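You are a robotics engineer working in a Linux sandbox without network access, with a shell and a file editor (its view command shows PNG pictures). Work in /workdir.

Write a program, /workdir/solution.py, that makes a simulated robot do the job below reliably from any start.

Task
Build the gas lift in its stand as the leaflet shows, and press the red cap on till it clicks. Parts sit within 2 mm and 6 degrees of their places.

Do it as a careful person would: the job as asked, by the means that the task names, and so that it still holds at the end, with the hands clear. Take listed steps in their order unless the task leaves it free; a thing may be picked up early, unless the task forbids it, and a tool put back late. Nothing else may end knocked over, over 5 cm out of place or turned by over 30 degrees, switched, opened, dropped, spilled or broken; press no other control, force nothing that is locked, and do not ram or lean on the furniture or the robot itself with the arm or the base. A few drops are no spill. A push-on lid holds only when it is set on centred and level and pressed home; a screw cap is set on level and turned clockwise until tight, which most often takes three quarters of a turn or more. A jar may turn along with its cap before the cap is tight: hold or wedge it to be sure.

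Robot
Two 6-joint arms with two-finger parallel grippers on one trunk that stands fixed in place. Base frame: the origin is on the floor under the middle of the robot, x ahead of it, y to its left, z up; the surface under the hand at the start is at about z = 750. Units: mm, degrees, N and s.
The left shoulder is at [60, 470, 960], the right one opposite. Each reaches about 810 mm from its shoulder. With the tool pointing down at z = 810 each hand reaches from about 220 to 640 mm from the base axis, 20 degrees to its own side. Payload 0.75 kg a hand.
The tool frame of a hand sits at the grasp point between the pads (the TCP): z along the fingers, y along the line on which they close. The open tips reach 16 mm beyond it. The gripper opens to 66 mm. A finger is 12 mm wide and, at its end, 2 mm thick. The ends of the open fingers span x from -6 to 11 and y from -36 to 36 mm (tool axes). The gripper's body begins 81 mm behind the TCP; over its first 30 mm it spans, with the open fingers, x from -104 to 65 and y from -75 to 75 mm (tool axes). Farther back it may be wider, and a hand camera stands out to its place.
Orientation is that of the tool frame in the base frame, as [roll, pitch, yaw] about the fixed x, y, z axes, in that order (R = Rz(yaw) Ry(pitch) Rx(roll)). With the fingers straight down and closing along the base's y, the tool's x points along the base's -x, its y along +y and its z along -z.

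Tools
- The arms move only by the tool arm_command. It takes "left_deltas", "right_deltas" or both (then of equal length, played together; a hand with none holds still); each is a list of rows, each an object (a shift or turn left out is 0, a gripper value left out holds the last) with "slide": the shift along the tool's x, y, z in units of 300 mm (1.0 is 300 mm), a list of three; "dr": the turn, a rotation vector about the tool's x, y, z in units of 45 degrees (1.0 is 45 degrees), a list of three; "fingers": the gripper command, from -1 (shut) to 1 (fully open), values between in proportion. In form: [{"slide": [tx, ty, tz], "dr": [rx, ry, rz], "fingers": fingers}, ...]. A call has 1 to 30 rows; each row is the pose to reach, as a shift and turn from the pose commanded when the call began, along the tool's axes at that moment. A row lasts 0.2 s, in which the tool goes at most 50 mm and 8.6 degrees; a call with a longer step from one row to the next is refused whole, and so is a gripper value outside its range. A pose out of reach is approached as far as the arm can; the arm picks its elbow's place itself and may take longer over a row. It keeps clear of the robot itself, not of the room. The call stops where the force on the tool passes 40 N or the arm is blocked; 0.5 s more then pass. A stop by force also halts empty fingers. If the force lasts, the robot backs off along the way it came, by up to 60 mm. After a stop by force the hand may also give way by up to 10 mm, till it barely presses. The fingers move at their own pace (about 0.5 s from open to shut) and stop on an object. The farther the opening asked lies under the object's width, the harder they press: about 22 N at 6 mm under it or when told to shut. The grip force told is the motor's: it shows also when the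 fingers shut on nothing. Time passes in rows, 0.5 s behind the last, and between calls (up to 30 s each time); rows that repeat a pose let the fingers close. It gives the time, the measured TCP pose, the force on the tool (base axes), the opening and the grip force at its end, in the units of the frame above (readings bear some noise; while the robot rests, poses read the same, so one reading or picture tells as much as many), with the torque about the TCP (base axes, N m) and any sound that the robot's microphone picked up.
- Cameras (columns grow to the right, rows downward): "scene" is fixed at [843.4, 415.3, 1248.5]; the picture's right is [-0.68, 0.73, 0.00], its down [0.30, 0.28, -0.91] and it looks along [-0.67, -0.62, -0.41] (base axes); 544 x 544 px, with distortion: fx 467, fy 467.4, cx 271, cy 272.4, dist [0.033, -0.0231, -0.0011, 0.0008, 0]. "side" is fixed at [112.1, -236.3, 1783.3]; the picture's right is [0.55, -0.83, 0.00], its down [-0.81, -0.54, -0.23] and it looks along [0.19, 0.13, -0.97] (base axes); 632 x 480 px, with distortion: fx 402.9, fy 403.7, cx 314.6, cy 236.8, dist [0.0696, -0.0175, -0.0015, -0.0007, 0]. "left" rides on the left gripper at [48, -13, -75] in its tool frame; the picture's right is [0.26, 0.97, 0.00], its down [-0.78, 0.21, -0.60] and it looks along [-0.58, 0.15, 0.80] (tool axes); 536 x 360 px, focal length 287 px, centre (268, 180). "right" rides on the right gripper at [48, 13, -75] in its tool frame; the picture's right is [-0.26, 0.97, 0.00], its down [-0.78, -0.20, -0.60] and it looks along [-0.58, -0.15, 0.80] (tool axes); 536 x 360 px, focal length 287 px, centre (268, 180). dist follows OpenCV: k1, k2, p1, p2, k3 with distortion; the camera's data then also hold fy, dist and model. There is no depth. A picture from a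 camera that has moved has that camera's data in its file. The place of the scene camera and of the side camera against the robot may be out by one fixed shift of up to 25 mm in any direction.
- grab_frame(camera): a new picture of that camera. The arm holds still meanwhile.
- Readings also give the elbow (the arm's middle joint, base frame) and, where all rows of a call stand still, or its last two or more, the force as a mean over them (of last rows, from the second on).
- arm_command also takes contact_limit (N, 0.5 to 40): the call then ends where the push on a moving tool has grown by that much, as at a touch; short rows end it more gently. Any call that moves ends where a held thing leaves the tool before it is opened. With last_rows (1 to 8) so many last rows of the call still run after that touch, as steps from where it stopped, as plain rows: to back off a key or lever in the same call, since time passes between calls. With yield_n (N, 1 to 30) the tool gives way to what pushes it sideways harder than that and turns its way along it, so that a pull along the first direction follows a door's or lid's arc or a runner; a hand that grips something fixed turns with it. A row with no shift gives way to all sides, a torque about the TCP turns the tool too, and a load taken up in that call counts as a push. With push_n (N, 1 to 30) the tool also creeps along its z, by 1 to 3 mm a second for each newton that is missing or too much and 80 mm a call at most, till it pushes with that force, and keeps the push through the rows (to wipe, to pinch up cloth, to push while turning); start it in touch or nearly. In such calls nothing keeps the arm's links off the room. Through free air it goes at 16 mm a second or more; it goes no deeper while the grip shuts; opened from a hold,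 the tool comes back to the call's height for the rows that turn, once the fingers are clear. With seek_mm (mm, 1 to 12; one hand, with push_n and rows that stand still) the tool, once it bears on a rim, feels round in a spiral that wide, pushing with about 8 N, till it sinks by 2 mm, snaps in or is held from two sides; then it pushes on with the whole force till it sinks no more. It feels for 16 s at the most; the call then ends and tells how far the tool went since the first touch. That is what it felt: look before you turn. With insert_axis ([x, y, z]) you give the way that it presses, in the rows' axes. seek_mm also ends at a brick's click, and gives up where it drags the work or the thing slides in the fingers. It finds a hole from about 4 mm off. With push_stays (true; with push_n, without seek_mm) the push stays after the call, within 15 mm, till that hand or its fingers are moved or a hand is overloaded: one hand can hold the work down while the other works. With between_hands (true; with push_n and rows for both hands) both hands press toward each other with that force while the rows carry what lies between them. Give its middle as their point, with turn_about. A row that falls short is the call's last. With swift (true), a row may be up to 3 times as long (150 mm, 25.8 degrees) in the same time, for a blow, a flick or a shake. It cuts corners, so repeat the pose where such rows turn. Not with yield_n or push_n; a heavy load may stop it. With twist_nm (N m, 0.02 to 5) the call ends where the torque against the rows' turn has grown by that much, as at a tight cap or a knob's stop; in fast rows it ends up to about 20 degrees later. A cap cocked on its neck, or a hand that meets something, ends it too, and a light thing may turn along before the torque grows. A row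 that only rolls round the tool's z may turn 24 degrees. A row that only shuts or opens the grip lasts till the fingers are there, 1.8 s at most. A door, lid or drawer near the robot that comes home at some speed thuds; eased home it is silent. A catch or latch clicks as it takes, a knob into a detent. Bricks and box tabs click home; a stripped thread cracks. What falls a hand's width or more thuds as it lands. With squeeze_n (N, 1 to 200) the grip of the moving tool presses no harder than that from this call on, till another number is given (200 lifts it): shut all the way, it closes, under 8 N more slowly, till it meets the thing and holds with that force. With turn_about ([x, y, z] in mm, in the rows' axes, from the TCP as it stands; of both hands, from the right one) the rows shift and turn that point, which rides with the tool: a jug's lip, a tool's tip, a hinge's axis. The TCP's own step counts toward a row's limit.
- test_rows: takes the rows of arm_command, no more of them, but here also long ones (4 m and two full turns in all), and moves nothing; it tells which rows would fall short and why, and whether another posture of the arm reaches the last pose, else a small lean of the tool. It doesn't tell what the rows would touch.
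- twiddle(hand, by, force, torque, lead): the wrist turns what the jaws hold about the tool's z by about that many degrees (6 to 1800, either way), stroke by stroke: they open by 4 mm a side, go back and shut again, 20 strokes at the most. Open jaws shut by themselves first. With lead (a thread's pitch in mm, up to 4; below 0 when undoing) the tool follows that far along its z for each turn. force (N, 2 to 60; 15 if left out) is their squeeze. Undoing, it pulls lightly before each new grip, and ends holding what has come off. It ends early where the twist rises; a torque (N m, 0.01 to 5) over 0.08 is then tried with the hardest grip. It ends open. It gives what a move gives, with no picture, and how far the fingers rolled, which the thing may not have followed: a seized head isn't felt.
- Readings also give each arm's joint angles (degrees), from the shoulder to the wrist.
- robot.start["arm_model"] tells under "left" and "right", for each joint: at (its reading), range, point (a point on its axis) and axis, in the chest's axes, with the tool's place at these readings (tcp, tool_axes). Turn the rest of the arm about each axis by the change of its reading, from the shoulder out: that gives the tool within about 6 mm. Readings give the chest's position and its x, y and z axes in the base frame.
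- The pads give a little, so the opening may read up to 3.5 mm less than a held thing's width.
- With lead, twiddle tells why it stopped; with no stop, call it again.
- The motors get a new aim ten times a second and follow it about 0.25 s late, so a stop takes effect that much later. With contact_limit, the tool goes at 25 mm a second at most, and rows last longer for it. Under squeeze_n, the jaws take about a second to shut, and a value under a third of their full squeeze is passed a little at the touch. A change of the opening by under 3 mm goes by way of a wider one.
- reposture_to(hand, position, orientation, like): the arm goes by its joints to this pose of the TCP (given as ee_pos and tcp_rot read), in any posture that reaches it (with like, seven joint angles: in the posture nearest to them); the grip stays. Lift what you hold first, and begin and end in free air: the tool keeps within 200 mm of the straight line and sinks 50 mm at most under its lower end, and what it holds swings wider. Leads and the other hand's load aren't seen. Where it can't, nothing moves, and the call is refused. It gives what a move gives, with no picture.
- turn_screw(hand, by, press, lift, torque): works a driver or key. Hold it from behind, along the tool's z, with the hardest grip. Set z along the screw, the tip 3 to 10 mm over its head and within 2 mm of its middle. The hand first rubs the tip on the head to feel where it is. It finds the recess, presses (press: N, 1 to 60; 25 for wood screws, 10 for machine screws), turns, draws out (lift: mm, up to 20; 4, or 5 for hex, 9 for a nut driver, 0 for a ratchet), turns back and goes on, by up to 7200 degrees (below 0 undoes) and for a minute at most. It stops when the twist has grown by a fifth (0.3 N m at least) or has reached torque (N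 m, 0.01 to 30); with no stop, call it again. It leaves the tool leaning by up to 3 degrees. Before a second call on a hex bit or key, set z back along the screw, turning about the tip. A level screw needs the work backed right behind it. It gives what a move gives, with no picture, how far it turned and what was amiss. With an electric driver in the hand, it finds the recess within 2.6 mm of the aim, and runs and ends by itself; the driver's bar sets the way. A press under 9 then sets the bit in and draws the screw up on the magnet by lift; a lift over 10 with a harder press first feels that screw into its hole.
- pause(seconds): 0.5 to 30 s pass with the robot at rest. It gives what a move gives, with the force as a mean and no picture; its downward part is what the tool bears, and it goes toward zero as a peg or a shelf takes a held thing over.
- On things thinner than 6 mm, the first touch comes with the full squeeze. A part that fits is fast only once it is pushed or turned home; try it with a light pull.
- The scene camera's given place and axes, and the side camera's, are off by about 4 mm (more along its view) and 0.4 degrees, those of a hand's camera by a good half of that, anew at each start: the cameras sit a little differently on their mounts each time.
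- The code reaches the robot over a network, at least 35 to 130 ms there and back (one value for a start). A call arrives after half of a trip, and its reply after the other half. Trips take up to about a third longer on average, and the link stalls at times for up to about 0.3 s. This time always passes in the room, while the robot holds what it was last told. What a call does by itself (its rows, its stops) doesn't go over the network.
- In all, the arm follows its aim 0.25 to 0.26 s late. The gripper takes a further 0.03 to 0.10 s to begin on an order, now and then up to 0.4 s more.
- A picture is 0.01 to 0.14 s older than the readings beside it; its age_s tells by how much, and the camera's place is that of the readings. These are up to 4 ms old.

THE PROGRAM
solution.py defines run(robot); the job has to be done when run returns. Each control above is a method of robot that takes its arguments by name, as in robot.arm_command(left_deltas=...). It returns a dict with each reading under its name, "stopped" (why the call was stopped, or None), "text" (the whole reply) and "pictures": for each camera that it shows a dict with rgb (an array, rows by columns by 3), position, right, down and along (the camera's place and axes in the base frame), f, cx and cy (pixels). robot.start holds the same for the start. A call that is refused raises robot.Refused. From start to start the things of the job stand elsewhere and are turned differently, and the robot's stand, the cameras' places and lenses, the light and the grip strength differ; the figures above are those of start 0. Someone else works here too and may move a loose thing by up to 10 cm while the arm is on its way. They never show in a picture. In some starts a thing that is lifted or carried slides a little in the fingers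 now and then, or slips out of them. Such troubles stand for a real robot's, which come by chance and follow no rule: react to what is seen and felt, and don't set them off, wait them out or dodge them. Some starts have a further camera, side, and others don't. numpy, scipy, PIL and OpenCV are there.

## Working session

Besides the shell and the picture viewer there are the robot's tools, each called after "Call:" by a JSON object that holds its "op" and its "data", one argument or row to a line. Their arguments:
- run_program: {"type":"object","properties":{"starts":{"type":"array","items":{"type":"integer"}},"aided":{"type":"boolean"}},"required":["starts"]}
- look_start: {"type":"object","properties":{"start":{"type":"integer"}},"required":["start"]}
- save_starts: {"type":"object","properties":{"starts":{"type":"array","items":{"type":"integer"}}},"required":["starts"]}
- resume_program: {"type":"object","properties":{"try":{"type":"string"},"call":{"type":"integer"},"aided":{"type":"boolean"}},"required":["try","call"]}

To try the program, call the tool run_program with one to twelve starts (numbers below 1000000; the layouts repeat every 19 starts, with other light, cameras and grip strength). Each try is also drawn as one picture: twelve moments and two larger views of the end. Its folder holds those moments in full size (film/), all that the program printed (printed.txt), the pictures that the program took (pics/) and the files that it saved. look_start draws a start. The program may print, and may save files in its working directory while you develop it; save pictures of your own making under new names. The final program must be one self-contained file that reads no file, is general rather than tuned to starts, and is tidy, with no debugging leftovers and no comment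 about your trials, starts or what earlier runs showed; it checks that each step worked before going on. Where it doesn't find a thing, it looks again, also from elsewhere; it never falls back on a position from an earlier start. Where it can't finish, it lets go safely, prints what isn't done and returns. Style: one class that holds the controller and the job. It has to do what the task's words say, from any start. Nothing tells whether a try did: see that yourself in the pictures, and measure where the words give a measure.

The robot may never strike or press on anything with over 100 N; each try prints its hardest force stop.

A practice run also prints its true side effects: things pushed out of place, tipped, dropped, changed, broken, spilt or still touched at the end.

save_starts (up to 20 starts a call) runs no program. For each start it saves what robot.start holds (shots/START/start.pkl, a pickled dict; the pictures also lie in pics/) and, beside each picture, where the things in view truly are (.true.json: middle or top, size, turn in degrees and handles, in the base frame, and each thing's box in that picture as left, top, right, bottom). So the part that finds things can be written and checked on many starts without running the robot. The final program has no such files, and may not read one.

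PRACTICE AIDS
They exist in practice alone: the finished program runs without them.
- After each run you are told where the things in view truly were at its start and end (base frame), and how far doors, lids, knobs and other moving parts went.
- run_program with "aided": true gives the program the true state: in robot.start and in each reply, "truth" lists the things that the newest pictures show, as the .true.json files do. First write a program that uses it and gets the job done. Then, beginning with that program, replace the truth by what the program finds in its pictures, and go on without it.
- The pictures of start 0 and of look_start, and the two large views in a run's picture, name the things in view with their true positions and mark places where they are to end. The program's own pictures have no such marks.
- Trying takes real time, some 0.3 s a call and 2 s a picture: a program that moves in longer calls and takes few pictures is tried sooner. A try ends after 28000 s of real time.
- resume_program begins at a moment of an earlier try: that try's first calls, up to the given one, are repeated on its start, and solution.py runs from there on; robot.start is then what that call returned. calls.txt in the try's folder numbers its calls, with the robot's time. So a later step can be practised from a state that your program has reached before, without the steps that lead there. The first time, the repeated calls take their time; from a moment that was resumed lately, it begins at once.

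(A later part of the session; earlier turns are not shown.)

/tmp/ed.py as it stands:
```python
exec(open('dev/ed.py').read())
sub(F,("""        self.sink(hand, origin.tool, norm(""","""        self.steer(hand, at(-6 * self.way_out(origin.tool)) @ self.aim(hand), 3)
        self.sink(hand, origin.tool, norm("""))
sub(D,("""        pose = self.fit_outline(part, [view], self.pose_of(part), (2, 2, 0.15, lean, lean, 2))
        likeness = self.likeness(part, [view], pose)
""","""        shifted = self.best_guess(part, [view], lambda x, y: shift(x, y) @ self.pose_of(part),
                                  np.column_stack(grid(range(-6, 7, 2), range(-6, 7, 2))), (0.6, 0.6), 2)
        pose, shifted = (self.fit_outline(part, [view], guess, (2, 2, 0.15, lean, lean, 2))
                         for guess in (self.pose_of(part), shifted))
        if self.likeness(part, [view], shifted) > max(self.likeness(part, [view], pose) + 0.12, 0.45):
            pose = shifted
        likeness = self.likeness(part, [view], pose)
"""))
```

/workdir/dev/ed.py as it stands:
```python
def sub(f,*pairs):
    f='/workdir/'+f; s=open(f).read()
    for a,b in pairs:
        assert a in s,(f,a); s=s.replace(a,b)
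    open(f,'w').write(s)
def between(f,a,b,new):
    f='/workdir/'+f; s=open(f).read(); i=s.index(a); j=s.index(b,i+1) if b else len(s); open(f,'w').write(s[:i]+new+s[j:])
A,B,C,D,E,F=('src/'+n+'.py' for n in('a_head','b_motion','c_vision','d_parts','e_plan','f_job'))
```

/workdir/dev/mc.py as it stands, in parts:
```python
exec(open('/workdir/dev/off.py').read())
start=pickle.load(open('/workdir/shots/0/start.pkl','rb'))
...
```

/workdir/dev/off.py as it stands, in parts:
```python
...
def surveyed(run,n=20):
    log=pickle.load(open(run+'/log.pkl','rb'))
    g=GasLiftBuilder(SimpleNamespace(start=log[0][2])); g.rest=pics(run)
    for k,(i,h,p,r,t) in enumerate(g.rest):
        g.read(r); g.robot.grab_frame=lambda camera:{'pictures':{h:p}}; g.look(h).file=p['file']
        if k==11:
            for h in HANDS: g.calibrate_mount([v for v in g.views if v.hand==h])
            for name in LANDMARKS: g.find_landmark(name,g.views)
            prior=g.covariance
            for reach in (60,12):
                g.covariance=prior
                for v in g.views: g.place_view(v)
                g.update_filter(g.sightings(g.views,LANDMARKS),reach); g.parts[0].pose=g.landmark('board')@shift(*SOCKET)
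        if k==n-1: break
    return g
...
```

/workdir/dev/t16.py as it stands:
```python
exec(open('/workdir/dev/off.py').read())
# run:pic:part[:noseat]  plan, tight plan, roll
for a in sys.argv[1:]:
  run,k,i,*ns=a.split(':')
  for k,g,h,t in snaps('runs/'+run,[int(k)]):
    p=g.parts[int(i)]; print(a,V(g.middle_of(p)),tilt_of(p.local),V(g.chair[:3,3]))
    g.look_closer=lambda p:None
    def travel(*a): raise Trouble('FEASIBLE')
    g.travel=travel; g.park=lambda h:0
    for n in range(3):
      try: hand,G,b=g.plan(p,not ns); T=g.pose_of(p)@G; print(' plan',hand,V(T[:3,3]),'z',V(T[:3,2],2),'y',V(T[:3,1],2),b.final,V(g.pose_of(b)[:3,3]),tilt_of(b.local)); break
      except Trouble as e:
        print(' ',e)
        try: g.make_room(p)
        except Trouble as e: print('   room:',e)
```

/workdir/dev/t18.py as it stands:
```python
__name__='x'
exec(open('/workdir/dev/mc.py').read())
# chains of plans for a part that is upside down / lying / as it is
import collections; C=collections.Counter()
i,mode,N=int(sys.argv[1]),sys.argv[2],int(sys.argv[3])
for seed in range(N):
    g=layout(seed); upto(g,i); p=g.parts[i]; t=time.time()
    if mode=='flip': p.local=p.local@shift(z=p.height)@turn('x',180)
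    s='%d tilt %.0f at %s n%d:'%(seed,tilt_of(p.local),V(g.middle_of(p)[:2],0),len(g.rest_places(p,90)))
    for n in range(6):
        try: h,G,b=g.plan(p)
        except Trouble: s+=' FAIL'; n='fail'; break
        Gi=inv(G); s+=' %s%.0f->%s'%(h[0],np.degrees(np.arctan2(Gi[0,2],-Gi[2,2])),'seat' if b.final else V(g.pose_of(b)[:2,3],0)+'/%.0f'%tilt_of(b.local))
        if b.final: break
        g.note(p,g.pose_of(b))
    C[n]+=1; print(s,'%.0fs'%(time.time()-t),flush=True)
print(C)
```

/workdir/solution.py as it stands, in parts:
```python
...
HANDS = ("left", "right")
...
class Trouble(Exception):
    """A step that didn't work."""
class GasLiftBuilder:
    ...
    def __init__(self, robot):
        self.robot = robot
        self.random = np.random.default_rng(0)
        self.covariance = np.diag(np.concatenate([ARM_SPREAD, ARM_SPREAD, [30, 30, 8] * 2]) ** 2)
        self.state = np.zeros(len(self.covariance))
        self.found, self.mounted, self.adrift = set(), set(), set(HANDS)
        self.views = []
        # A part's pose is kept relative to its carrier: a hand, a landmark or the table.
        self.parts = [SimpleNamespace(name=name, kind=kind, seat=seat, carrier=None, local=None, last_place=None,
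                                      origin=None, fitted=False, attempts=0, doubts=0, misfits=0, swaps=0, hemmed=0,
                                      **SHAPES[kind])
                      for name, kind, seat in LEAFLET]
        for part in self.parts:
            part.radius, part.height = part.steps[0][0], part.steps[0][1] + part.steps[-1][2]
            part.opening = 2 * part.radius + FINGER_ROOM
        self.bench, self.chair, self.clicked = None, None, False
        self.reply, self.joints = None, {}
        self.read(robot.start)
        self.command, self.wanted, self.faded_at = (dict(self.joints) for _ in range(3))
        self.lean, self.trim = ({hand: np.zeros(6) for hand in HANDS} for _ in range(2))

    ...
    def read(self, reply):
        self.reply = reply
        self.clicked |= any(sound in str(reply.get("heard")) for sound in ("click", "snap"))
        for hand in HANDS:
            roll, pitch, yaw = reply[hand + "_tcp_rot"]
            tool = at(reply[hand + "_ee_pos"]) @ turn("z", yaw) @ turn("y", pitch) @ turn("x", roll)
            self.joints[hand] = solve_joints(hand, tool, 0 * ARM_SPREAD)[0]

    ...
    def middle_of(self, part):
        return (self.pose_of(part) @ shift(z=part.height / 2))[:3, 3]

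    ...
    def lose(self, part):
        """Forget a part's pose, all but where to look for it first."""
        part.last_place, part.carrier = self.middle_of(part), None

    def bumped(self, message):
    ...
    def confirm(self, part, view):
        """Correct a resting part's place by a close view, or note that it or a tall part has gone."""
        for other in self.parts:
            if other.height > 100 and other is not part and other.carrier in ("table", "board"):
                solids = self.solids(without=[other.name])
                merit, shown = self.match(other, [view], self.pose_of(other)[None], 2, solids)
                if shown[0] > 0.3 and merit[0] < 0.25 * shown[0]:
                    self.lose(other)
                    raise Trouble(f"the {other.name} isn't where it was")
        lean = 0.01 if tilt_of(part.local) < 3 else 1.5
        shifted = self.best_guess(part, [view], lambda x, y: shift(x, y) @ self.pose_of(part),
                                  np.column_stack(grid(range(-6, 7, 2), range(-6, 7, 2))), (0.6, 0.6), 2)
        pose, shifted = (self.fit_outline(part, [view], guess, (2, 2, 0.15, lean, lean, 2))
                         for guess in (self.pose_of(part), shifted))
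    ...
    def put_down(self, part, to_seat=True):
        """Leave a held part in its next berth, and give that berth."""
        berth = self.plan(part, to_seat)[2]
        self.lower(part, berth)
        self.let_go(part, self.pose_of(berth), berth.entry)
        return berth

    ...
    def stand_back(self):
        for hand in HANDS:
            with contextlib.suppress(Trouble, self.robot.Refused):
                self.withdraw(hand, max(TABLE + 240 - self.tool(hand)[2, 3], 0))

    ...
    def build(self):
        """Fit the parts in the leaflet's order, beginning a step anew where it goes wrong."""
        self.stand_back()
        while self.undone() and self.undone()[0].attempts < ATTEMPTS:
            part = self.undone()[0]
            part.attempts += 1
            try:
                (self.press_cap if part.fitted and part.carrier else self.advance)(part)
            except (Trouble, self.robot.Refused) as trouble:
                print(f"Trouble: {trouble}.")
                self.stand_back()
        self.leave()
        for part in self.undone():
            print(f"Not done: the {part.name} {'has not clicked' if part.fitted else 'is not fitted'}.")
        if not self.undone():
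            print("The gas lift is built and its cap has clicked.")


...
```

```bash
cd /workdir; cat src/c_vision.py; sed -n 1,154p src/d_parts.py
```

```text
    # ---------------------------------------------------------------- pictures

    def look(self, hand):
        """Take a picture with a hand's camera and correct that arm's model by it."""
        picture = self.robot.grab_frame(camera=hand)["pictures"][hand]
        view = self.make_view(hand, picture)
        self.calibrate(view)
        self.views = self.views[-21:] + [view]
        return view

    def make_view(self, hand, picture):
        rgb = np.asarray(picture["rgb"], np.float32)
        grain = np.abs(rgb - cv2.GaussianBlur(rgb, (0, 0), 1.5)).mean(2)[:90]
        view = SimpleNamespace(
            hand=hand, rgb=cv2.GaussianBlur(rgb, (0, 0), 0.6), colours=colour_masks(rgb),
            noise=0.6 + np.median(grain), focal=picture["f"], edge_maps={},
            centre=np.array([picture["cx"], picture["cy"]]) - 0.5, joints=self.joints[hand].copy(),
            opening=self.opening(hand), load=self.load(hand), anchors=set(), doubts=set())
        self.place_view(view)
        return view

    def place_view(self, view):
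        """Give a view its pose and its finger mask from the present calibration."""
        errors = self.errors(view.hand)
        view.tool = true_frames(view.hand, view.joints, errors, view.load)[3]
        view.camera = view.tool @ camera_mount(view.hand, errors)
        hidden = np.zeros(view.rgb.shape[:2], np.uint8)
        for side, first in zip(*grid((-1, 1), range(3))):
            corners = finger_corners(FINGER[first:first + 2], view.opening, side)
            pixels = self.pixels(view, carried(inv(view.camera) @ view.tool, corners))
            cv2.fillConvexPoly(hidden, cv2.convexHull(pixels.round().astype(np.int32)), 1)
        rim = 7 if view.hand in self.mounted else 25
        view.free = cv2.dilate(hidden, np.ones((rim, rim), np.uint8)) == 0
        view.free[:3] = view.free[-3:] = view.free[:, :3] = view.free[:, -3:] = False

    @staticmethod
    def pixels(view, points):
        """Where points given in the camera's frame fall in its picture."""
        depth = np.maximum(points[..., 2:], 1.0)
        return np.clip(view.focal * points[..., :2] / depth + view.centre, -9000, 9000)

    def project(self, view, pose, points, tangents):
        """Pixels and unit normals of edge points of a thing posed in the camera's frame."""
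        pixels = self.pixels(view, carried(pose, points))
        along = self.pixels(view, carried(pose, points + 0.2 * tangents)) - pixels
        return pixels, along[..., ::-1] * (-1, 1) / (norm(along, axis=-1, keepdims=True) + 1e-9)

    @staticmethod
    def cells(view, pixels):
        """Row and column indices of pixels, clamped to the picture's (never free) border."""
        rows, columns = view.free.shape
        return (np.clip(pixels[..., 1] + 0.5, 0, rows - 1).astype(int),
                np.clip(pixels[..., 0] + 0.5, 0, columns - 1).astype(int))

    def in_sight(self, view, points, solids):
        """Which points (base frame) neither fingers nor solids hide in a view."""
        seen = view.free[self.cells(view, self.pixels(view, carried(inv(view.camera), points)))]
        seen[seen] = ~hidden_by(solids, view.camera[:3, 3], points[seen])
        return seen

    @staticmethod
    def profiles(image, pixels, normals, offsets):
        """An image's values along the normals, averaged a little along the edge."""
        lines = pixels[:, None] + offsets[:, None] * normals[:, None]
        along = normals[:, None, ::-1] * (-1, 1)
        return sum(cv2.remap(image, (lines + side * along).astype(np.float32), None,
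                             cv2.INTER_LINEAR, borderMode=cv2.BORDER_REPLICATE)
                   for side in (-1.5, 0, 1.5)) / 3

    @staticmethod
    def evidence(view, colour):
        """1 where a view shows a colour and -1 where it doesn't; pale wood may be burnt out to white."""
        doubtful = np.where(view.colours["white"] & (colour == "wood"), 0.5, -1)
        return (np.where(view.colours[colour], 1, doubtful) * view.free).astype(np.float32)

    def colour_edges(self, view, colour, pixels, normals, reach):
        """Along each outward normal: how far off the colour ends, and whether it does."""
        offsets = np.arange(-reach - 3, reach + 4.0)
        sums = np.cumsum(self.profiles(self.evidence(view, colour) / 2, pixels, normals, offsets), 1)
        best, rows = sums[:, 3:-3].argmax(1) + 3, np.arange(len(pixels))
        step = 2 * sums[rows, best] - sums[rows, best - 3] - sums[rows, best + 3]
        return offsets[best] + 0.5, (step > 1.7).astype(float)

    def sharp_edges(self, view, pixels, normals, reach, innermost=False):
        """Along each normal: how far off the best or innermost edge lies, and how clear it is."""
        offsets = np.arange(-reach - 1.5, reach + 1.6, 0.5)
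        values = self.profiles(view.rgb, pixels, normals, offsets)
        slope, offsets = norm(values[:, 4:] - values[:, :-4], axis=-1), offsets[3:-3]
        before, here, after = slope[:, :-2], slope[:, 1:-1], slope[:, 2:]
        peaks = here * ((here >= before) & (here >= after))
        first = (peaks > 0.3 * peaks.max(1, keepdims=True)).argmax(1)
        strongest = (peaks / (1 + (offsets / reach) ** 2)).argmax(1)
        best = (np.arange(len(pixels)), np.where(innermost, first, strongest))
        bend = np.maximum(2 * here[best] - before[best] - after[best], 1e-6)
        fraction = np.clip((after[best] - before[best]) / (2 * bend), -0.5, 0.5)
        clear = np.clip(peaks[best] / view.noise / 3 - 0.5, 0, 1)
        return offsets[best[1]] + 0.5 * fraction, clear

    # ---------------------------------------------------------------- calibration

    def errors(self, hand):
        return self.state[STATE[hand]]

    def landmark(self, name, state=None):
        """Pose of the middle of the top of the board's or the stand's plate."""
        x, y, yaw = np.moveaxis((self.state if state is None else state)[..., STATE[name]], -1, 0)
        return shift(x, y, PLATE) @ turn("z", yaw)

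    def seen_from(self, view, name, state):
        """Pose of a landmark, or of the fingers, in a view's camera frame for filter states."""
        errors = state[..., STATE[view.hand]]
        mount = camera_mount(view.hand, errors)
        if name == "fingers":
            return inv(mount)
        tool = true_frames(view.hand, view.joints, errors, view.load)[3]
        return inv(tool @ mount) @ self.landmark(name, state)

    def fade_local_error(self, hand, joints):
        """What a picture told beyond the arm's model holds only near the posture it was taken in."""
        keep = np.exp(-norm(joints - self.faded_at[hand]) / 25)
        local = STATE[hand][LOCAL]
        self.state[local] *= keep
        self.covariance[local] *= keep
        self.covariance[:, local] *= keep
        self.covariance[local, local] += (1 - keep ** 2) * ARM_SPREAD[LOCAL] ** 2
        self.faded_at[hand] = joints.copy()

    def loosen(self, name, millimetres):
        """Allow for a landmark having been shifted."""
        if name in LANDMARKS:
            self.covariance[STATE[name], STATE[name]] += (millimetres * np.array([1, 1, 0.35])) ** 2

    def sightings(self, views, names):
        """The edges of the landmarks, and of the parts built on the stand, that each view should show."""
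        found, solids = [], self.solids(held=True)
        for view, name in itertools.product(views, names):
            colour, half = LANDMARKS[name]
            edges = [plate_outline(half, name == "stand")]
            for part in (part for part in self.parts[1:] if part.fitted and name == "stand"):
                points, tangents, shown = round_outline(part, (inv(self.pose_of(part)) @ view.camera)[:3, 3], 24)
                edges.append((points[shown > 0] + (0, 0, part.seat), tangents[shown > 0], -np.sign(shown[shown > 0])))
            points, tangents, sides = map(np.concatenate, zip(*edges))
            seen = self.in_sight(view, carried(self.landmark(name), points), solids)
            if seen.sum() >= 12:
                found.append(SimpleNamespace(view=view, name=name, colour=colour, points=points[seen],
                                             tangents=tangents[seen], sides=sides[seen]))
        return found

    def calibrate(self, view):
        """Update the filter by the landmarks in a view, the nearer first; note those that don't fit."""
        self.fade_local_error(view.hand, view.joints)
        self.place_view(view)
        names = sorted(self.found, key=lambda name: norm((self.landmark(name) - view.tool)[:2, 3]))
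        for sight in self.sightings([view], names):
            if self.update_filter([sight], 9, strict=True):
                view.anchors.add(sight.name)
            elif len(sight.points) > 25:
                view.doubts.add(sight.name)
        self.place_view(view)

    def calibrate_mount(self, views):
        """Find how the camera sits on the hand from the fingers, sharp in the mean of all views."""
        mean = SimpleNamespace(**vars(views[0]))
        mean.rgb, mean.edge_maps = np.mean([view.rgb for view in views], 0), {}
        points, tangents = finger_outline(mean.opening)
        guesses = np.zeros((21 ** 3, len(ARM_SPREAD)))
        guesses[:, MOUNT] = np.column_stack(grid(*[np.linspace(-3.3, 3.3, 21)] * 3, 0, 0, 0)) * ARM_SPREAD[MOUNT]
        pixels, normals = self.project(mean, inv(camera_mount(mean.hand, guesses)), points, tangents)
        best = guesses[self.edge_scores(mean, pixels, normals, 2).mean(1).argmax()]
        self.state[STATE[mean.hand][MOUNT]] = best[MOUNT]
        if self.update_filter([SimpleNamespace(view=mean, name="fingers", colour=None, points=points,
                                               tangents=tangents, sides=np.zeros(len(points)))], 5):
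            self.mounted.add(mean.hand)

    def measure(self, sight, state, reach):
        """Find a sighting's edges near where a state puts them, and how they move with the state."""
        view = sight.view
        sight.used = np.concatenate([STATE[view.hand], STATE.get(sight.name, [])]).astype(int)
        probes = np.vstack([np.zeros(len(state)), 0.01 * np.eye(len(state))[sight.used]])
        poses = self.seen_from(view, sight.name, state + probes)
        pixels, normals = self.project(view, poses[0], sight.points, sight.tangents)
        moved = self.pixels(view, carried(poses[1:], sight.points)) - pixels
        sight.slopes = 100 * (moved * normals).sum(-1).T
        if sight.colour and reach > 9:
            sight.misfit, sight.clear = self.colour_edges(view, sight.colour, pixels, normals, reach)
        else:
            sight.misfit, sight.clear = self.sharp_edges(view, pixels, normals, reach + 2, sight.sides > 0)
        sight.wanted = sight.misfit + sight.slopes @ (state - self.state)[sight.used]

    def update_filter(self, sightings, reach, strict=False):
        """Iterated Kalman update, from coarse to fine; refused where too few edges match."""
        state, size = self.state, len(self.state)
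        while reach >= 2:
            for sight in sightings:
                self.measure(sight, state, reach)
            for width in (0.5 * reach, 0.25 * reach, 0.12 * reach):
                information, pull = np.zeros((size, size)), np.zeros(size)
                for sight in sightings:
                    weights = np.diag(sight.clear / max(1, 0.3 * reach) ** 2
                                      / (1 + (sight.misfit / max(width, 0.7)) ** 2) ** 2)
                    # Glare makes a plate look larger, and each of several views has its own error.
                    loose = np.column_stack([0.3 * (sight.sides > 0), (len(sightings) > 1)
                                             * sight.slopes[:, LOCAL] * ARM_SPREAD[LOCAL]])
                    weights -= weights @ loose @ inv(np.eye(7) + loose.T @ weights @ loose) @ loose.T @ weights
                    information[np.ix_(sight.used, sight.used)] += sight.slopes.T @ weights @ sight.slopes
                    pull[sight.used] += sight.slopes.T @ weights @ sight.wanted
                covariance = self.covariance @ inv(np.eye(size) + information @ self.covariance)
                state = self.state + covariance @ pull
                for sight in sightings:
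                    sight.misfit = sight.wanted - sight.slopes @ (state - self.state)[sight.used]
            reach = int(reach * 0.7)
        gaps = np.concatenate([np.where(sight.clear > 0.5, np.abs(sight.misfit), 9) for sight in sightings])
        matched = gaps < 1.3
        sides = [gaps[sightings[0].sides == side] < 3 for side in range(1, 5)] if strict else []
        on_plate = np.concatenate([sight.sides > 0 for sight in sightings])
        share = max(matched.mean(), matched[on_plate].sum() / (on_plate.sum() + 8))
        if share < 0.55 or any(side.sum() < 0.2 * len(side) - 1.5 for side in sides):
            return False
        self.state, self.covariance = state, (covariance + covariance.T) / 2
        return True

    def spot_landmark(self, name, views):
        """Match the plate's rectangle to its colour on a map of the table made from the views."""
        colour, half = LANDMARKS[name]
        xs, ys = np.arange(100, 660, 5.0), np.arange(-560, 560, 5.0)
        points = np.column_stack(grid(xs, ys, [PLATE]))
        votes, counts = np.zeros(len(points)), np.full(len(points), 0.5)
        for view in views:
            cells = self.cells(view, self.pixels(view, carried(inv(view.camera), points)))
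            votes += self.evidence(view, colour)[cells]
            counts += view.free[cells]
        evidence = (votes / counts).reshape(len(xs), len(ys))
        patch = np.column_stack(grid(np.arange(-190, 191, 5.0), np.arange(-190, 191, 5.0), [0]))
        best = (0.0,)
        for yaw in np.arange(-45, 45, 3):
            beyond = (np.abs(carried(turn("z", -yaw), patch)[:, :2]) - half).max(1)
            inside, around = beyond < 0, (beyond > 0) & (beyond < 25)
            kernel = (inside / inside.sum() - around / around.sum()).reshape(77, 77) / 2
            match = cv2.filter2D(evidence, -1, kernel, borderType=cv2.BORDER_CONSTANT)
            best = max(best, (match.max(), *points[match.argmax(), :2], yaw))
        if best[0] < 0.25:
            raise Trouble(f"the {name} isn't to be seen")
        return best[1:]

    # ---------------------------------------------------------------- finding parts

    def edge_scores(self, view, pixels, normals, slack):
        """How clear an edge with that normal lies within slack pixels of each pixel (up to 1)."""
        if slack not in view.edge_maps:
            if not view.edge_maps:
                view.edge_maps[0] = directed_edges(view.rgb)
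            disc = cv2.getStructuringElement(cv2.MORPH_ELLIPSE, (2 * slack + 1,) * 2)
            layers = [cv2.GaussianBlur(cv2.dilate(layer, disc), (0, 0), 0.5 * slack)
                      for layer in view.edge_maps[0]]
            layers = [layer - 0.6 * cv2.blur(layer, (10 * slack + 11,) * 2) for layer in layers]
            view.edge_maps[slack] = np.array(layers).astype(np.int8)
        direction = np.round(np.arctan2(normals[..., 1], normals[..., 0]) * 8 / np.pi).astype(int) % 8
        return view.edge_maps[slack][(direction, *self.cells(view, pixels))] / 100

    def match(self, part, views, poses, slack, solids=None):
        """How well poses of a part fit the views, to within slack mm, and how much of it shows."""
        merit, shown = np.zeros(len(poses)), np.zeros(len(poses))
        middle = np.array([[0, 0, part.height / 2]])
        for view in views:
            local = inv(view.camera) @ poses
            centres = carried(local, middle)[:, 0]
            near = np.flatnonzero((centres[:, 2] > 40) & np.all(
                np.abs(centres[:, :2]) < view.centre / view.focal * centres[:, 2:] + middle[0, 2], 1))
            if not len(near):
                continue
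            local = local[near]
            points, tangents, weights = round_outline(part, inv(local)[:, :3, 3], 14 if slack > 2 else 28)
            pixels, normals = self.project(view, local, points, tangents)
            cells = self.cells(view, pixels)
            weights *= self.in_sight(view, carried(poses[near], points), solids) if solids else view.free[cells]
            scale = np.log2(slack * view.focal / np.median(centres[near, 2]))
            fit = self.edge_scores(view, pixels, normals, 2 ** int(np.clip(scale + 0.3, 0, 4)))
            if part.colour and not part.carrier:
                inner = self.cells(view, self.pixels(view, carried(local, 0.78 * points + 0.22 * middle)))
                outer = norm(points[..., :2], axis=-1) > 0.9 * part.radius
                fit = np.where(view.colours[part.colour][inner] | ~view.free[inner] | ~outer, fit, -0.3)
            if part.kind == "cylinder" and not part.carrier:  # lying, it has faint flanks but gleams along its middle
                core, flank = (view.rgb[self.cells(view, self.pixels(view, carried(local, points * (share, share, 1))))]
                               for share in (0.2, 0.85))
                gleam = np.clip(np.log((core.min(-1) + 9) / (flank.min(-1) + 9)), -0.3, 0.3)
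                fit += gleam * (np.abs(poses[near, 2, 2:3]) < 0.7)
            merit[near] += (weights * fit).mean(1)
            shown[near] += weights.mean(1)
        return merit, shown

    def best_guess(self, part, views, place, guesses, spread, coarse):
        """Home in from guesses good to coarse mm; place turns their rows of numbers into poses."""
        def rank(rows, slack):
            merit, shown = self.match(part, views, place(*rows.reshape(-1, len(spread)).T), slack)
            return (merit / (shown + 0.3 * np.sqrt(len(views)))).reshape(rows.shape[:-1])

        scores = np.concatenate([rank(rows, coarse) for rows in np.array_split(guesses, len(guesses) // 2000 + 1)])
        for keep, slack in zip((120, 50, 20, 10, 6), np.geomspace(coarse, 0.6, 6)[1:]):
            guesses = guesses[np.argsort(-scores)[:keep]]
            jitter = self.random.normal(size=(len(guesses), 30, len(spread))) * spread * slack
            jitter[:, 0] = 0
            tried = guesses[:, None] + jitter
            scores = rank(tried, slack)
            guesses, scores = tried[np.arange(len(tried)), scores.argmax(1)], scores.max(1)
        return place(*guesses[scores.argmax()])

    def fit_outline(self, part, views, pose, spread, axes=np.eye(4)):
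        """Fit a part's outline to sharp edges; spread is how far it may shift and turn on the axes."""
        frame = axes.copy()
        frame[:3, 3] = (pose @ shift(z=part.height / 2))[:3, 3]
        solids, spread = self.solids(held=True, without=[part.name]), np.array(spread, float)
        step, probes = np.zeros(6), np.vstack([np.zeros(6), 0.01 * np.eye(6)])
        for reach in (8, 5, 4, 3, 3):
            poses = frame @ nudge(step + probes) @ inv(frame) @ pose
            rows = []
            for view in views:
                local = inv(view.camera) @ poses
                points, tangents, weights = round_outline(part, inv(local[0])[:3, 3], 48)
                weights *= self.in_sight(view, carried(poses[0], points), solids)
                pixels, normals = self.project(view, local[0], points, tangents)
                slopes = 100 * ((self.pixels(view, carried(local[1:], points)) - pixels) * normals).sum(-1)
                gaps, clear = self.sharp_edges(view, pixels, normals, reach)
                rows.append(np.column_stack([slopes.T, gaps, 0.5 * weights * clear]))
            *slopes, misfit, clear = np.concatenate(rows).T
            slopes = np.array(slopes)
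            wanted = misfit + step @ slopes
            for width in (reach, 0.5 * reach, 0.35 * reach):
                weighted = slopes * clear / (1 + (misfit / width) ** 2) ** 2
                step = np.linalg.solve(weighted @ slopes.T + np.diag(spread ** -2), weighted @ wanted)
                misfit = wanted - step @ slopes
        return frame @ nudge(step) @ inv(frame) @ pose

    def likeness(self, part, views, pose):
        """The share of a part's outline at this pose that the views bear out."""
        merit, shown = self.match(part, views, pose[None], 1, self.solids(held=True, without=[part.name]))
        return merit[0] / (shown[0] + 0.05)

    def sunk(self, part, poses):
        """How deep a part at these poses lies in the table or a plate; negative where it floats."""
        rims = carried(poses, np.array([(radius * np.cos(angle), radius * np.sin(angle), z)
                                        for radius, *ends in part.steps[::2] for z in ends
                                        for angle in np.arange(12) * np.pi / 6]))
        plates = [solid for solid in self.solids() if solid.name in LANDMARKS]
        raised = distance_to(plates, rims * (1, 1, 0) + (0, 0, PLATE - 1)) < 0
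        return (np.where(raised, PLATE, TABLE) - rims[..., 2]).max(-1)

    def resting(self, part, x, y, heading, tilt):
        """Poses of a part with its middle over x, y, let down onto the table or a plate."""
        poses = shift(x, y) @ turn("z", heading) @ turn("y", tilt) @ shift(z=-part.height / 2)
        return shift(z=self.sunk(part, poses)) @ poses

    def search(self, part, views, near, within, decoys=()):
        """Look for a loose part within some distance of a point, and note it if it is there."""
        x, y = grid(np.arange(165, 640, 10.0), np.arange(-540, 540, 10.0))
        spots = np.column_stack([x, y, np.full(len(x), TABLE + 6 + min(part.radius, part.height / 2))])
        allowed = ["table", "post", *LANDMARKS] + ["stub"] * (part.kind == "tube")
        others = self.solids(held=True, without=allowed) + [drum(at(spot), 12, -20, 30, "decoy") for spot in decoys]
        spots = spots[(distance_to(others, spots) > part.radius - 12) & (norm((spots - near)[:, :2], axis=1) < within)]
        votes, counts = np.zeros(len(spots)), np.zeros(len(spots))
        for view in views:
            cells = self.cells(view, self.pixels(view, carried(inv(view.camera), spots)))
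            coloured = view.colours.get(part.colour, view.free).astype(np.uint8)
            votes += view.free[cells] * cv2.dilate(coloured, np.ones((15, 15), np.uint8))[cells]
            counts += view.free[cells]
        spots = spots[votes > 0.5 * counts]
        if not len(spots):
            return

        def on_edge(poses):
            return (part.height < 10) & (np.abs(poses[..., 2, 2]) < 0.35)

        def place(propped, *numbers):
            poses = shift(z=np.abs(propped)) @ self.resting(part, *numbers)
            taken = distance_to(others, (poses @ shift(z=part.height / 2 + 5))[..., :3, 3]) < 4
            return shift(z=1e4 * (taken | on_edge(poses))) @ poses

        families = [([0], [0], 0)]
        if part.height > 10:
            families.append((np.arange(0, 360 if part.kind == "cylinder" else 180, 15), [90], 0.6))
        if part.height < 30:
            families.append((np.arange(0, 360, 30), [20, 40, 65], 2.5))
        found = [(self.likeness(part, views, pose) + 0.05, pose)
                 for pose in (self.landmark("board") @ holder for holder in self.holders(part))]
        for headings, tilts, leeway in families:
            spot, heading, tilt = grid(range(len(spots)), headings, tilts)
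            pose = self.best_guess(part, views, place, np.column_stack([0 * spot, spots[spot, :2], heading, tilt]),
                                   (leeway * (part.height > 100), 0.7, 0.7, 50 / max(part.height, 20), leeway), 6)
            spread = (3, 3, leeway, 8, 8, 8) if leeway else (3, 3, 0.03, 0.01, 0.01, 8)
            pose = self.right_way_round(part, views, self.fit_outline(part, views, pose, spread))
            likeness = self.likeness(part, views, pose)
            if part.kind == "tube":  # any long dark edge resembles its flanks, so its ends have to show
                slid = [self.likeness(part, views, pose @ shift(z=along)) for along in (-15, 15)]
                likeness = min(likeness, 2.3 * (likeness - np.mean(slid)))
            found.append((likeness - 0.02 * leeway - on_edge(pose), pose))
        likeness, pose = max(found, key=lambda entry: entry[0])
        if likeness > 0.33:
            self.note(part, shift(z=np.clip(self.sunk(part, pose), 0, 4)) @ pose)
```

```bash
cd /workdir; cat > /tmp/e.py <<'E'
exec(open('dev/ed.py').read())
sub(B,("        part.last_place, part.carrier = self.middle_of(part), None\n","        part.last_place, part.carrier, part.fitted = self.middle_of(part), None, False\n"),
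 ("        self.robot = robot\n","        self.robot = robot\n        self.mishaps = (Trouble, robot.Refused, ValueError)  # the last from a fit with too little to go on\n"))
sub(F,('''        for other in self.parts:
            if other is not part and other.carrier in HANDS:
                self.put_down(other, to_seat=False)
''','''        for other in (other for other in self.parts if other is not part):
            if other.height > 100 and not other.carrier:
                raise Trouble(f"the {other.name} isn't to be seen")
            if other.carrier in HANDS:
                self.put_down(other, to_seat=False)
'''),
("(self.press_cap if part.fitted and part.carrier else self.advance)(part)","(self.press_cap if part.fitted else self.advance)(part)"),
("except (Trouble, self.robot.Refused) as trouble","except self.mishaps as trouble"))
s=open(F).read().replace("contextlib.suppress(Trouble, self.robot.Refused)","contextlib.suppress(*self.mishaps)"); open(F,'w').write(s)
s=open('dev/off.py').read().replace("SimpleNamespace(start=","SimpleNamespace(Refused=KeyError,start="); open('dev/off.py','w').write(s)
E
python /tmp/e.py; grep -n "Refused" dev/*.py | cut -c1-140; grep -n "GasLiftBuilder(" dev/mc.py dev/t18.py dev/t16.py | cut -c1-160; python build.py; awk 'length>120' solution.py; python -m pyflakes solution.py 2>&1 | head; python -c "import solution"; tail -32 solution.py
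```

```text
dev/harness.py:16:        s.robot=robot; s.start=robot.start; s.Refused=robot.Refused; s.log=[('start',{},strip(robot.start))]; s.truth={}; 
dev/harness.py:25:            except s.Refused as e:
dev/off.py:26:    g=GasLiftBuilder(SimpleNamespace(Refused=KeyError,start=log[0][2])); g.rest=pics(run)
dev/off.py:68:            g=GasLiftBuilder(SimpleNamespace(Refused=KeyError,start=s['reply'],grab_frame=lambda camera,p=p,h=h:{'pictures':{h
dev/replay.py:5:    class Refused(Exception): pass
dev/replay.py:10:            if isinstance(r,str): raise R.Refused(r)
dev/mc.py:4:    r=np.random.default_rng(seed); g=GasLiftBuilder(SimpleNamespace(start=start))
1680 lines
python3.13: No module named pyflakes
            with contextlib.suppress(*self.mishaps):
                if self.held(hand):
                    self.sink(hand, self.aim(hand), 0, TABLE - self.aim(hand)[2, 3])
                    self.let_go(self.held(hand), self.pose_of(self.held(hand)), 0)
        for hand in HANDS:
            with contextlib.suppress(*self.mishaps):
                self.park(hand)

    def undone(self):
        """The parts that aren't on the stand yet, or the cap while it hasn't clicked."""
        return [part for part in self.parts if not part.fitted or part.kind == "cap" and not self.clicked]

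    def build(self):
        """Fit the parts in the leaflet's order, beginning a step anew where it goes wrong."""
        self.stand_back()
        while self.undone() and self.undone()[0].attempts < ATTEMPTS:
            part = self.undone()[0]
            part.attempts += 1
            try:
                (self.press_cap if part.fitted else self.advance)(part)
            except self.mishaps as trouble:
                print(f"Trouble: {trouble}.")
                self.stand_back()
        self.leave()
        for part in self.undone():
            print(f"Not done: the {part.name} {'has not clicked' if part.fitted else 'is not fitted'}.")
        if not self.undone():
            print("The gas lift is built and its cap has clicked.")


def run(robot):
    GasLiftBuilder(robot).build()
```

Call:
{"op": "run_program", "data": {
  "starts": [6001,6002,6003,6004,6005,6006,6007,6008]
}}

```text
start 6001: the program ran to its end; ended at 895 s after 475 calls; force stops 0; side effects: none; picture: runs/038_start6001/film.png
truly, at the start (base frame, mm): gas lift stand middle [400.0, 174.0, 771.0], turned 140.0 degrees; gas cylinder middle [511.0, -68.0, 851.0], turned -90.0 degrees; rubber buffer middle [466.0, -101.0, 770.0], turned 88.0 degrees; bearing washer middle [426.0, -123.0, 771.0], turned -90.0 degrees; ball cage middle [425.0, -188.0, 772.0], turned -90.0 degrees; bearing washer middle [425.0, -253.0, 771.0], turned -90.0 degrees; outer tube middle [511.0, -158.0, 825.0], turned -90.0 degrees; retaining cap middle [348.0, -88.0, 759.0], turned 110.0 degrees; gas lift parts board middle [471.0, -158.0, 766.0], turned -90.0 degrees; screw middle [636.0, 274.0, 821.0], turned -90.0 degrees; gas lift leaflet middle [770.0, 40.0, 963.0], turned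 -90.0 degrees
truly, at the end (base frame, mm): gas lift stand middle [400.0, 174.0, 771.0], turned 140.0 degrees; gas cylinder middle [400.0, 173.0, 855.0], turned -44.0 degrees; rubber buffer middle [400.0, 172.0, 884.0], turned 148.0 degrees; bearing washer middle [400.0, 174.0, 917.0], turned -144.0 degrees; ball cage middle [400.0, 173.0, 921.0], turned 0.0 degrees; bearing washer middle [400.0, 173.0, 924.0], turned -104.0 degrees; outer tube middle [400.0, 173.0, 867.0], turned -55.0 degrees; retaining cap middle [400.0, 173.0, 940.0], turned 129.0 degrees
truly, parts that move: tension knob turns from 0 (shut) to 2160 (open) degrees: 720 at the start, 720 to 720 on the way, 720 at the end; rocking housing turns from 0 (shut) to 12 (open) degrees: -0 at the start, -0 to -0 on the way, -0 at the end
The gas lift is built and its cap has clicked.

start 6002: the program ran to its end; ended at 834 s after 447 calls; force stops 0; side effects: none; picture: runs/038_start6002/film.png
truly, at the start (base frame, mm): gas lift stand middle [340.0, 268.0, 771.0], turned 159.0 degrees; gas cylinder middle [461.0, -3.0, 851.0], turned -93.0 degrees; rubber buffer middle [302.0, -52.0, 758.0], turned 92.0 degrees; bearing washer middle [373.0, -53.0, 771.0], turned -93.0 degrees; ball cage middle [369.0, -118.0, 772.0], turned -93.0 degrees; bearing washer middle [366.0, -183.0, 771.0], turned -93.0 degrees; outer tube middle [459.0, -337.0, 775.0], turned 32.0 degrees; retaining cap middle [457.0, 60.0, 761.0], turned -5.0 degrees; gas lift parts board middle [416.0, -90.0, 766.0], turned -93.0 degrees; screw middle [586.0, 324.0, 821.0], turned -90.0 degrees; gas lift leaflet middle [720.0, 90.0, 963.0], turned -90.0 degrees; flat screwdriver middle [768.0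, -142.0, 764.0], turned 6.0 degrees
truly, at the end (base frame, mm): gas lift stand middle [340.0, 268.0, 771.0], turned 159.0 degrees; gas cylinder middle [340.0, 269.0, 855.0], turned -45.0 degrees; rubber buffer middle [339.0, 268.0, 884.0], turned 180.0 degrees; bearing washer middle [340.0, 269.0, 917.0], turned -1.0 degrees; ball cage middle [340.0, 269.0, 921.0], turned -158.0 degrees; bearing washer middle [340.0, 269.0, 924.0], turned 10.0 degrees; outer tube middle [339.0, 268.0, 867.0], turned -170.0 degrees; retaining cap middle [340.0, 269.0, 940.0], turned -136.0 degrees; screw middle [586.0, 324.0, 821.0], turned -90.0 degrees
truly, parts that move: tension knob turns from 0 (shut) to 2160 (open) degrees: 720 at the start, 720 to 720 on the way, 720 at the end; gas lift column slides from 0 (shut) to 100 (open) mm: 100 at the start, 100 to 100 on the way, 100 at the end; rocking housing turns from 0 (shut) to 12 (open) degrees: -0 at the start, -0 to -0 on the way, -0 at the end; height lever turns from 0 (shut) to 10 (open) degrees: -0 at the start, -0 to -0 on the way, -0 at the end
The gas lift is built and its cap has clicked.

start 6003: the program ran to its end; ended at 826 s after 440 calls; force stops 0; side effects: none; picture: runs/038_start6003/film.png
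truly, at the start (base frame, mm): gas lift stand middle [395.0, 245.0, 771.0], turned 178.0 degrees; gas cylinder middle [415.0, -18.0, 851.0], turned -83.0 degrees; rubber buffer middle [472.0, -211.0, 770.0], turned -112.0 degrees; bearing washer middle [337.0, -83.0, 771.0], turned -83.0 degrees; ball cage middle [345.0, -147.0, 772.0], turned -83.0 degrees; bearing washer middle [353.0, -212.0, 771.0], turned -83.0 degrees; outer tube middle [426.0, -107.0, 825.0], turned -83.0 degrees; retaining cap middle [306.0, 67.0, 759.0], turned 132.0 degrees; gas lift parts board middle [386.0, -112.0, 766.0], turned -83.0 degrees; gas lift leaflet middle [720.0, 90.0, 963.0], turned -90.0 degrees
truly, at the end (base frame, mm): gas lift stand middle [395.0, 244.0, 771.0], turned 178.0 degrees; gas cylinder middle [394.0, 244.0, 855.0], turned -38.0 degrees; rubber buffer middle [394.0, 244.0, 884.0], turned -58.0 degrees; bearing washer middle [395.0, 244.0, 917.0], turned 14.0 degrees; ball cage middle [395.0, 244.0, 921.0], turned 25.0 degrees; bearing washer middle [395.0, 245.0, 924.0], turned 109.0 degrees; outer tube middle [394.0, 244.0, 867.0], turned -76.0 degrees; retaining cap middle [394.0, 244.0, 940.0], turned 158.0 degrees
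truly, parts that move: tension knob turns from 0 (shut) to 2160 (open) degrees: 720 at the start, 720 to 720 on the way, 720 at the end; rocking housing turns from 0 (shut) to 12 (open) degrees: -0 at the start, -0 to -0 on the way, -0 at the end
The gas lift is built and its cap has clicked.

start 6004: the program ran to its end; ended at 1194 s after 607 calls; force stops 0; side effects: none; picture: runs/038_start6004/film.png
truly, at the start (base frame, mm): gas lift stand middle [323.0, 171.0, 771.0], turned -89.0 degrees; gas cylinder middle [335.0, -50.0, 851.0], turned -93.0 degrees; rubber buffer middle [286.0, -232.0, 770.0], turned -16.0 degrees; bearing washer middle [248.0, -101.0, 771.0], turned -93.0 degrees; ball cage middle [244.0, -165.0, 772.0], turned -93.0 degrees; bearing washer middle [241.0, -230.0, 771.0], turned -93.0 degrees; outer tube middle [205.0, -372.0, 775.0], turned -3.0 degrees; retaining cap middle [277.0, 21.0, 761.0], turned 5.0 degrees; tension knob middle [614.0, -389.0, 846.0], turned to 720.0 degrees (shut 0.0, open 2160.0); rocking housing middle [669.0, -385.0, 809.0], turned to -0.0 degrees (shut 0.0, open 12.0); gas lift column middle [696.0, -384.0, 1078.0], slid to 100.0 (shut 0.0, open 100.0); gas lift leaflet middle [620.0, 40.0, 963.0], turned -90.0 degrees; height lever middle [689.0, -592.0, 800.0], turned to -0.0 degrees (shut 0.0, open 10.0); gas lift parts board middle [291.0, -138.0, 766.0], turned -93.0 degrees; tilt mechanism middle [680.0, -385.0, 773.0], turned -86.0 degrees; screw middle [486.0, 274.0, 821.0], turned -90.0 degrees
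truly, at the end (base frame, mm): gas lift stand middle [323.0, 171.0, 771.0], turned -89.0 degrees; gas cylinder middle [323.0, 171.0, 855.0], turned -105.0 degrees; rubber buffer middle [323.0, 170.0, 884.0], turned -48.0 degrees; bearing washer middle [323.0, 171.0, 917.0], turned -148.0 degrees; ball cage middle [323.0, 171.0, 921.0], turned -143.0 degrees; bearing washer middle [323.0, 171.0, 924.0], turned -143.0 degrees; outer tube middle [324.0, 170.0, 867.0], turned -11.0 degrees; retaining cap middle [323.0, 171.0, 940.0], turned -10.0 degrees; gas lift column middle [696.0, -384.0, 1078.0], slid to 100.0 (shut 0.0, open 100.0); screw middle [486.0, 274.0, 821.0], turned -90.0 degrees; tension knob middle [614.0, -389.0, 846.0], turned to 720.0 degrees (shut 0.0, open 2160.0); cross-head screwdriver middle [516.0, 450.0, 764.0], turned -95.0 degrees
truly, parts that move: tension knob turns from 0 (shut) to 2160 (open) degrees: 720 at the start, 720 to 720 on the way, 720 at the end; rocking housing turns from 0 (shut) to 12 (open) degrees: -0 at the start, -0 to -0 on the way, -0 at the end; gas lift column slides from 0 (shut) to 100 (open) mm: 100 at the start, 100 to 100 on the way, 100 at the end; height lever turns from 0 (shut) to 10 (open) degrees: -0 at the start, -0 to -0 on the way, -0 at the end
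Trouble: neither hand can deal with the outer tube.
Trouble: the outer tube slipped out of the fingers.
Trouble: the fingers didn't get hold of the outer tube.
The gas lift is built and its cap has clicked.

start 6005: the program ran to its end; ended at 811 s after 449 calls; force stops 0; side effects: none; picture: runs/038_start6005/film.png
truly, at the start (base frame, mm): gas lift stand middle [431.0, 173.0, 771.0], turned 84.0 degrees; gas cylinder middle [440.0, -50.0, 851.0], turned -90.0 degrees; rubber buffer middle [319.0, 117.0, 758.0], turned -134.0 degrees; bearing washer middle [355.0, -105.0, 771.0], turned -90.0 degrees; ball cage middle [355.0, -170.0, 772.0], turned -90.0 degrees; bearing washer middle [355.0, -235.0, 771.0], turned -90.0 degrees; outer tube middle [356.0, -333.0, 813.0], turned 31.0 degrees; retaining cap middle [303.0, -16.0, 759.0], turned 43.0 degrees; gas lift parts board middle [400.0, -140.0, 766.0], turned -90.0 degrees; flat screwdriver middle [768.0, -192.0, 764.0], turned 6.0 degrees; tension knob middle [714.0, -389.0, 846.0], turned to 720.0 degrees (shut 0.0, open 2160.0); gas lift leaflet middle [720.0, 40.0, 963.0], turned -90.0 degrees; screw middle [586.0, 274.0, 821.0], turned -90.0 degrees
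truly, at the end (base frame, mm): gas lift stand middle [431.0, 173.0, 771.0], turned 84.0 degrees; gas cylinder middle [431.0, 173.0, 855.0], turned -105.0 degrees; rubber buffer middle [430.0, 172.0, 884.0], turned -73.0 degrees; bearing washer middle [431.0, 173.0, 917.0], turned -2.0 degrees; ball cage middle [431.0, 173.0, 921.0], turned -144.0 degrees; bearing washer middle [430.0, 173.0, 924.0], turned -115.0 degrees; outer tube middle [431.0, 173.0, 867.0], turned 66.0 degrees; retaining cap middle [431.0, 173.0, 940.0], turned 53.0 degrees; screw middle [586.0, 274.0, 821.0], turned -90.0 degrees; gas lift column middle [796.0, -384.0, 1078.0], slid to 100.0 (shut 0.0, open 100.0)
truly, parts that move: tension knob turns from 0 (shut) to 2160 (open) degrees: 720 at the start, 720 to 720 on the way, 720 at the end; gas lift column slides from 0 (shut) to 100 (open) mm: 100 at the start, 100 to 100 on the way, 100 at the end; rocking housing turns from 0 (shut) to 12 (open) degrees: -0 at the start, -0 to -0 on the way, -0 at the end
The gas lift is built and its cap has clicked.

start 6006: the program ran to its end; ended at 803 s after 436 calls; force stops 0; side effects: none; picture: runs/038_start6006/film.png
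truly, at the start (base frame, mm): gas lift stand middle [298.0, 247.0, 771.0], turned 36.0 degrees; gas cylinder middle [384.0, 74.0, 851.0], turned -95.0 degrees; rubber buffer middle [367.0, -41.0, 770.0], turned 47.0 degrees; bearing washer middle [295.0, 27.0, 771.0], turned -95.0 degrees; ball cage middle [289.0, -38.0, 772.0], turned -95.0 degrees; bearing washer middle [283.0, -103.0, 771.0], turned -95.0 degrees; outer tube middle [383.0, -130.0, 825.0], turned -104.0 degrees; retaining cap middle [379.0, -220.0, 759.0], turned -147.0 degrees; screw middle [536.0, 374.0, 821.0], turned -90.0 degrees; gas lift parts board middle [337.0, -12.0, 766.0], turned -95.0 degrees; gas lift leaflet middle [670.0, 140.0, 963.0], turned -90.0 degrees; screw middle [663.0, 367.0, 821.0], turned -90.0 degrees; tension knob middle [664.0, -289.0, 846.0], turned to 720.0 degrees (shut 0.0, open 2160.0); screw middle [640.0, 519.0, 769.0], turned -159.0 degrees; flat screwdriver middle [718.0, -92.0, 764.0], turned 6.0 degrees; chair seat middle [728.0, 182.0, 790.0], turned -90.0 degrees
truly, at the end (base frame, mm): gas lift stand middle [298.0, 247.0, 771.0], turned 36.0 degrees; gas cylinder middle [297.0, 247.0, 855.0], turned -84.0 degrees; rubber buffer middle [297.0, 247.0, 884.0], turned 126.0 degrees; bearing washer middle [298.0, 247.0, 917.0], turned -69.0 degrees; ball cage middle [298.0, 247.0, 921.0], turned -129.0 degrees; bearing washer middle [298.0, 247.0, 924.0], turned -156.0 degrees; outer tube middle [297.0, 247.0, 867.0], turned -102.0 degrees; retaining cap middle [297.0, 247.0, 940.0], turned -108.0 degrees; screw middle [536.0, 374.0, 821.0], turned -90.0 degrees; gas lift column middle [746.0, -284.0, 1078.0], slid to 100.0 (shut 0.0, open 100.0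)
truly, parts that move: tension knob turns from 0 (shut) to 2160 (open) degrees: 720 at the start, 720 to 720 on the way, 720 at the end; gas lift column slides from 0 (shut) to 100 (open) mm: 100 at the start, 100 to 100 on the way, 100 at the end; rocking housing turns from 0 (shut) to 12 (open) degrees: -0 at the start, -0 to -0 on the way, -0 at the end; height lever turns from 0 (shut) to 10 (open) degrees: -0 at the start, -0 to -0 on the way, -0 at the end
Trouble: the rubber buffer isn't where it was.
The gas lift is built and its cap has clicked.

start 6007: the program ran to its end; ended at 813 s after 429 calls; force stops 0; side effects: none; picture: runs/038_start6007/film.png
truly, at the start (base frame, mm): gas lift stand middle [448.0, 207.0, 771.0], turned 111.0 degrees; gas cylinder middle [507.0, -10.0, 851.0], turned -92.0 degrees; rubber buffer middle [477.0, 50.0, 764.0], turned 79.0 degrees; bearing washer middle [420.0, -61.0, 771.0], turned -92.0 degrees; ball cage middle [417.0, -126.0, 772.0], turned -92.0 degrees; bearing washer middle [414.0, -191.0, 771.0], turned -92.0 degrees; outer tube middle [417.0, -339.0, 774.0], turned 179.0 degrees; retaining cap middle [391.0, 73.0, 759.0], turned -155.0 degrees; gas lift parts board middle [463.0, -98.0, 766.0], turned -92.0 degrees; screw middle [636.0, 324.0, 821.0], turned -90.0 degrees; gas lift leaflet middle [770.0, 90.0, 963.0], turned -90.0 degrees
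truly, at the end (base frame, mm): gas lift stand middle [448.0, 207.0, 771.0], turned 111.0 degrees; gas cylinder middle [447.0, 208.0, 855.0], turned -40.0 degrees; rubber buffer middle [447.0, 207.0, 884.0], turned 89.0 degrees; bearing washer middle [447.0, 208.0, 917.0], turned -150.0 degrees; ball cage middle [447.0, 208.0, 921.0], turned -133.0 degrees; bearing washer middle [447.0, 208.0, 924.0], turned -142.0 degrees; outer tube middle [448.0, 207.0, 867.0], turned -33.0 degrees; retaining cap middle [447.0, 208.0, 940.0], turned -139.0 degrees; screw middle [636.0, 324.0, 821.0], turned -90.0 degrees
truly, parts that move: tension knob turns from 0 (shut) to 2160 (open) degrees: 720 at the start, 720 to 720 on the way, 720 at the end; gas lift column slides from 0 (shut) to 100 (open) mm: 100 at the start, 100 to 100 on the way, 100 at the end; rocking housing turns from 0 (shut) to 12 (open) degrees: -0 at the start, -0 to -0 on the way, -0 at the end; height lever turns from 0 (shut) to 10 (open) degrees: -0 at the start, -0 to -0 on the way, -0 at the end; spares carton back bottom flap turns from 90 (shut) to 0 (open) degrees: 0 at the start, 0 to 0 on the way, 0 at the end
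The gas lift is built and its cap has clicked.

start 6008: the program ran to its end; ended at 970 s after 527 calls; force stops 0; side effects: none; picture: runs/038_start6008/film.png
truly, at the start (base frame, mm): gas lift stand middle [448.0, 95.0, 771.0], turned -101.0 degrees; gas cylinder middle [511.0, -95.0, 851.0], turned -92.0 degrees; rubber buffer middle [355.0, -346.0, 758.0], turned 10.0 degrees; bearing washer middle [425.0, -148.0, 771.0], turned -92.0 degrees; ball cage middle [423.0, -213.0, 772.0], turned -92.0 degrees; bearing washer middle [421.0, -278.0, 771.0], turned -92.0 degrees; outer tube middle [422.0, -81.0, 825.0], turned 57.0 degrees; retaining cap middle [494.0, -24.0, 761.0], turned 172.0 degrees; gas lift parts board middle [469.0, -184.0, 766.0], turned -92.0 degrees; screw middle [636.0, 224.0, 821.0], turned -90.0 degrees; gas lift leaflet middle [770.0, -10.0, 963.0], turned -90.0 degrees
truly, at the end (base frame, mm): gas lift stand middle [448.0, 95.0, 771.0], turned -101.0 degrees; gas cylinder middle [448.0, 94.0, 855.0], turned -48.0 degrees; rubber buffer middle [447.0, 94.0, 884.0], turned 59.0 degrees; bearing washer middle [448.0, 95.0, 917.0], turned -120.0 degrees; ball cage middle [447.0, 95.0, 921.0], turned -107.0 degrees; bearing washer middle [447.0, 94.0, 924.0], turned 178.0 degrees; outer tube middle [448.0, 94.0, 867.0], turned 56.0 degrees; retaining cap middle [448.0, 94.0, 940.0], turned 167.0 degrees
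truly, parts that move: tension knob turns from 0 (shut) to 2160 (open) degrees: 720 at the start, 720 to 720 on the way, 720 at the end; rocking housing turns from 0 (shut) to 12 (open) degrees: -0 at the start, -0 to -0 on the way, -0 at the end; gas lift column slides from 0 (shut) to 100 (open) mm: 100 at the start, 100 to 100 on the way, 100 at the end; height lever turns from 0 (shut) to 10 (open) degrees: -0 at the start, -0 to -0 on the way, -0 at the end
The gas lift is built and its cap has clicked.
```

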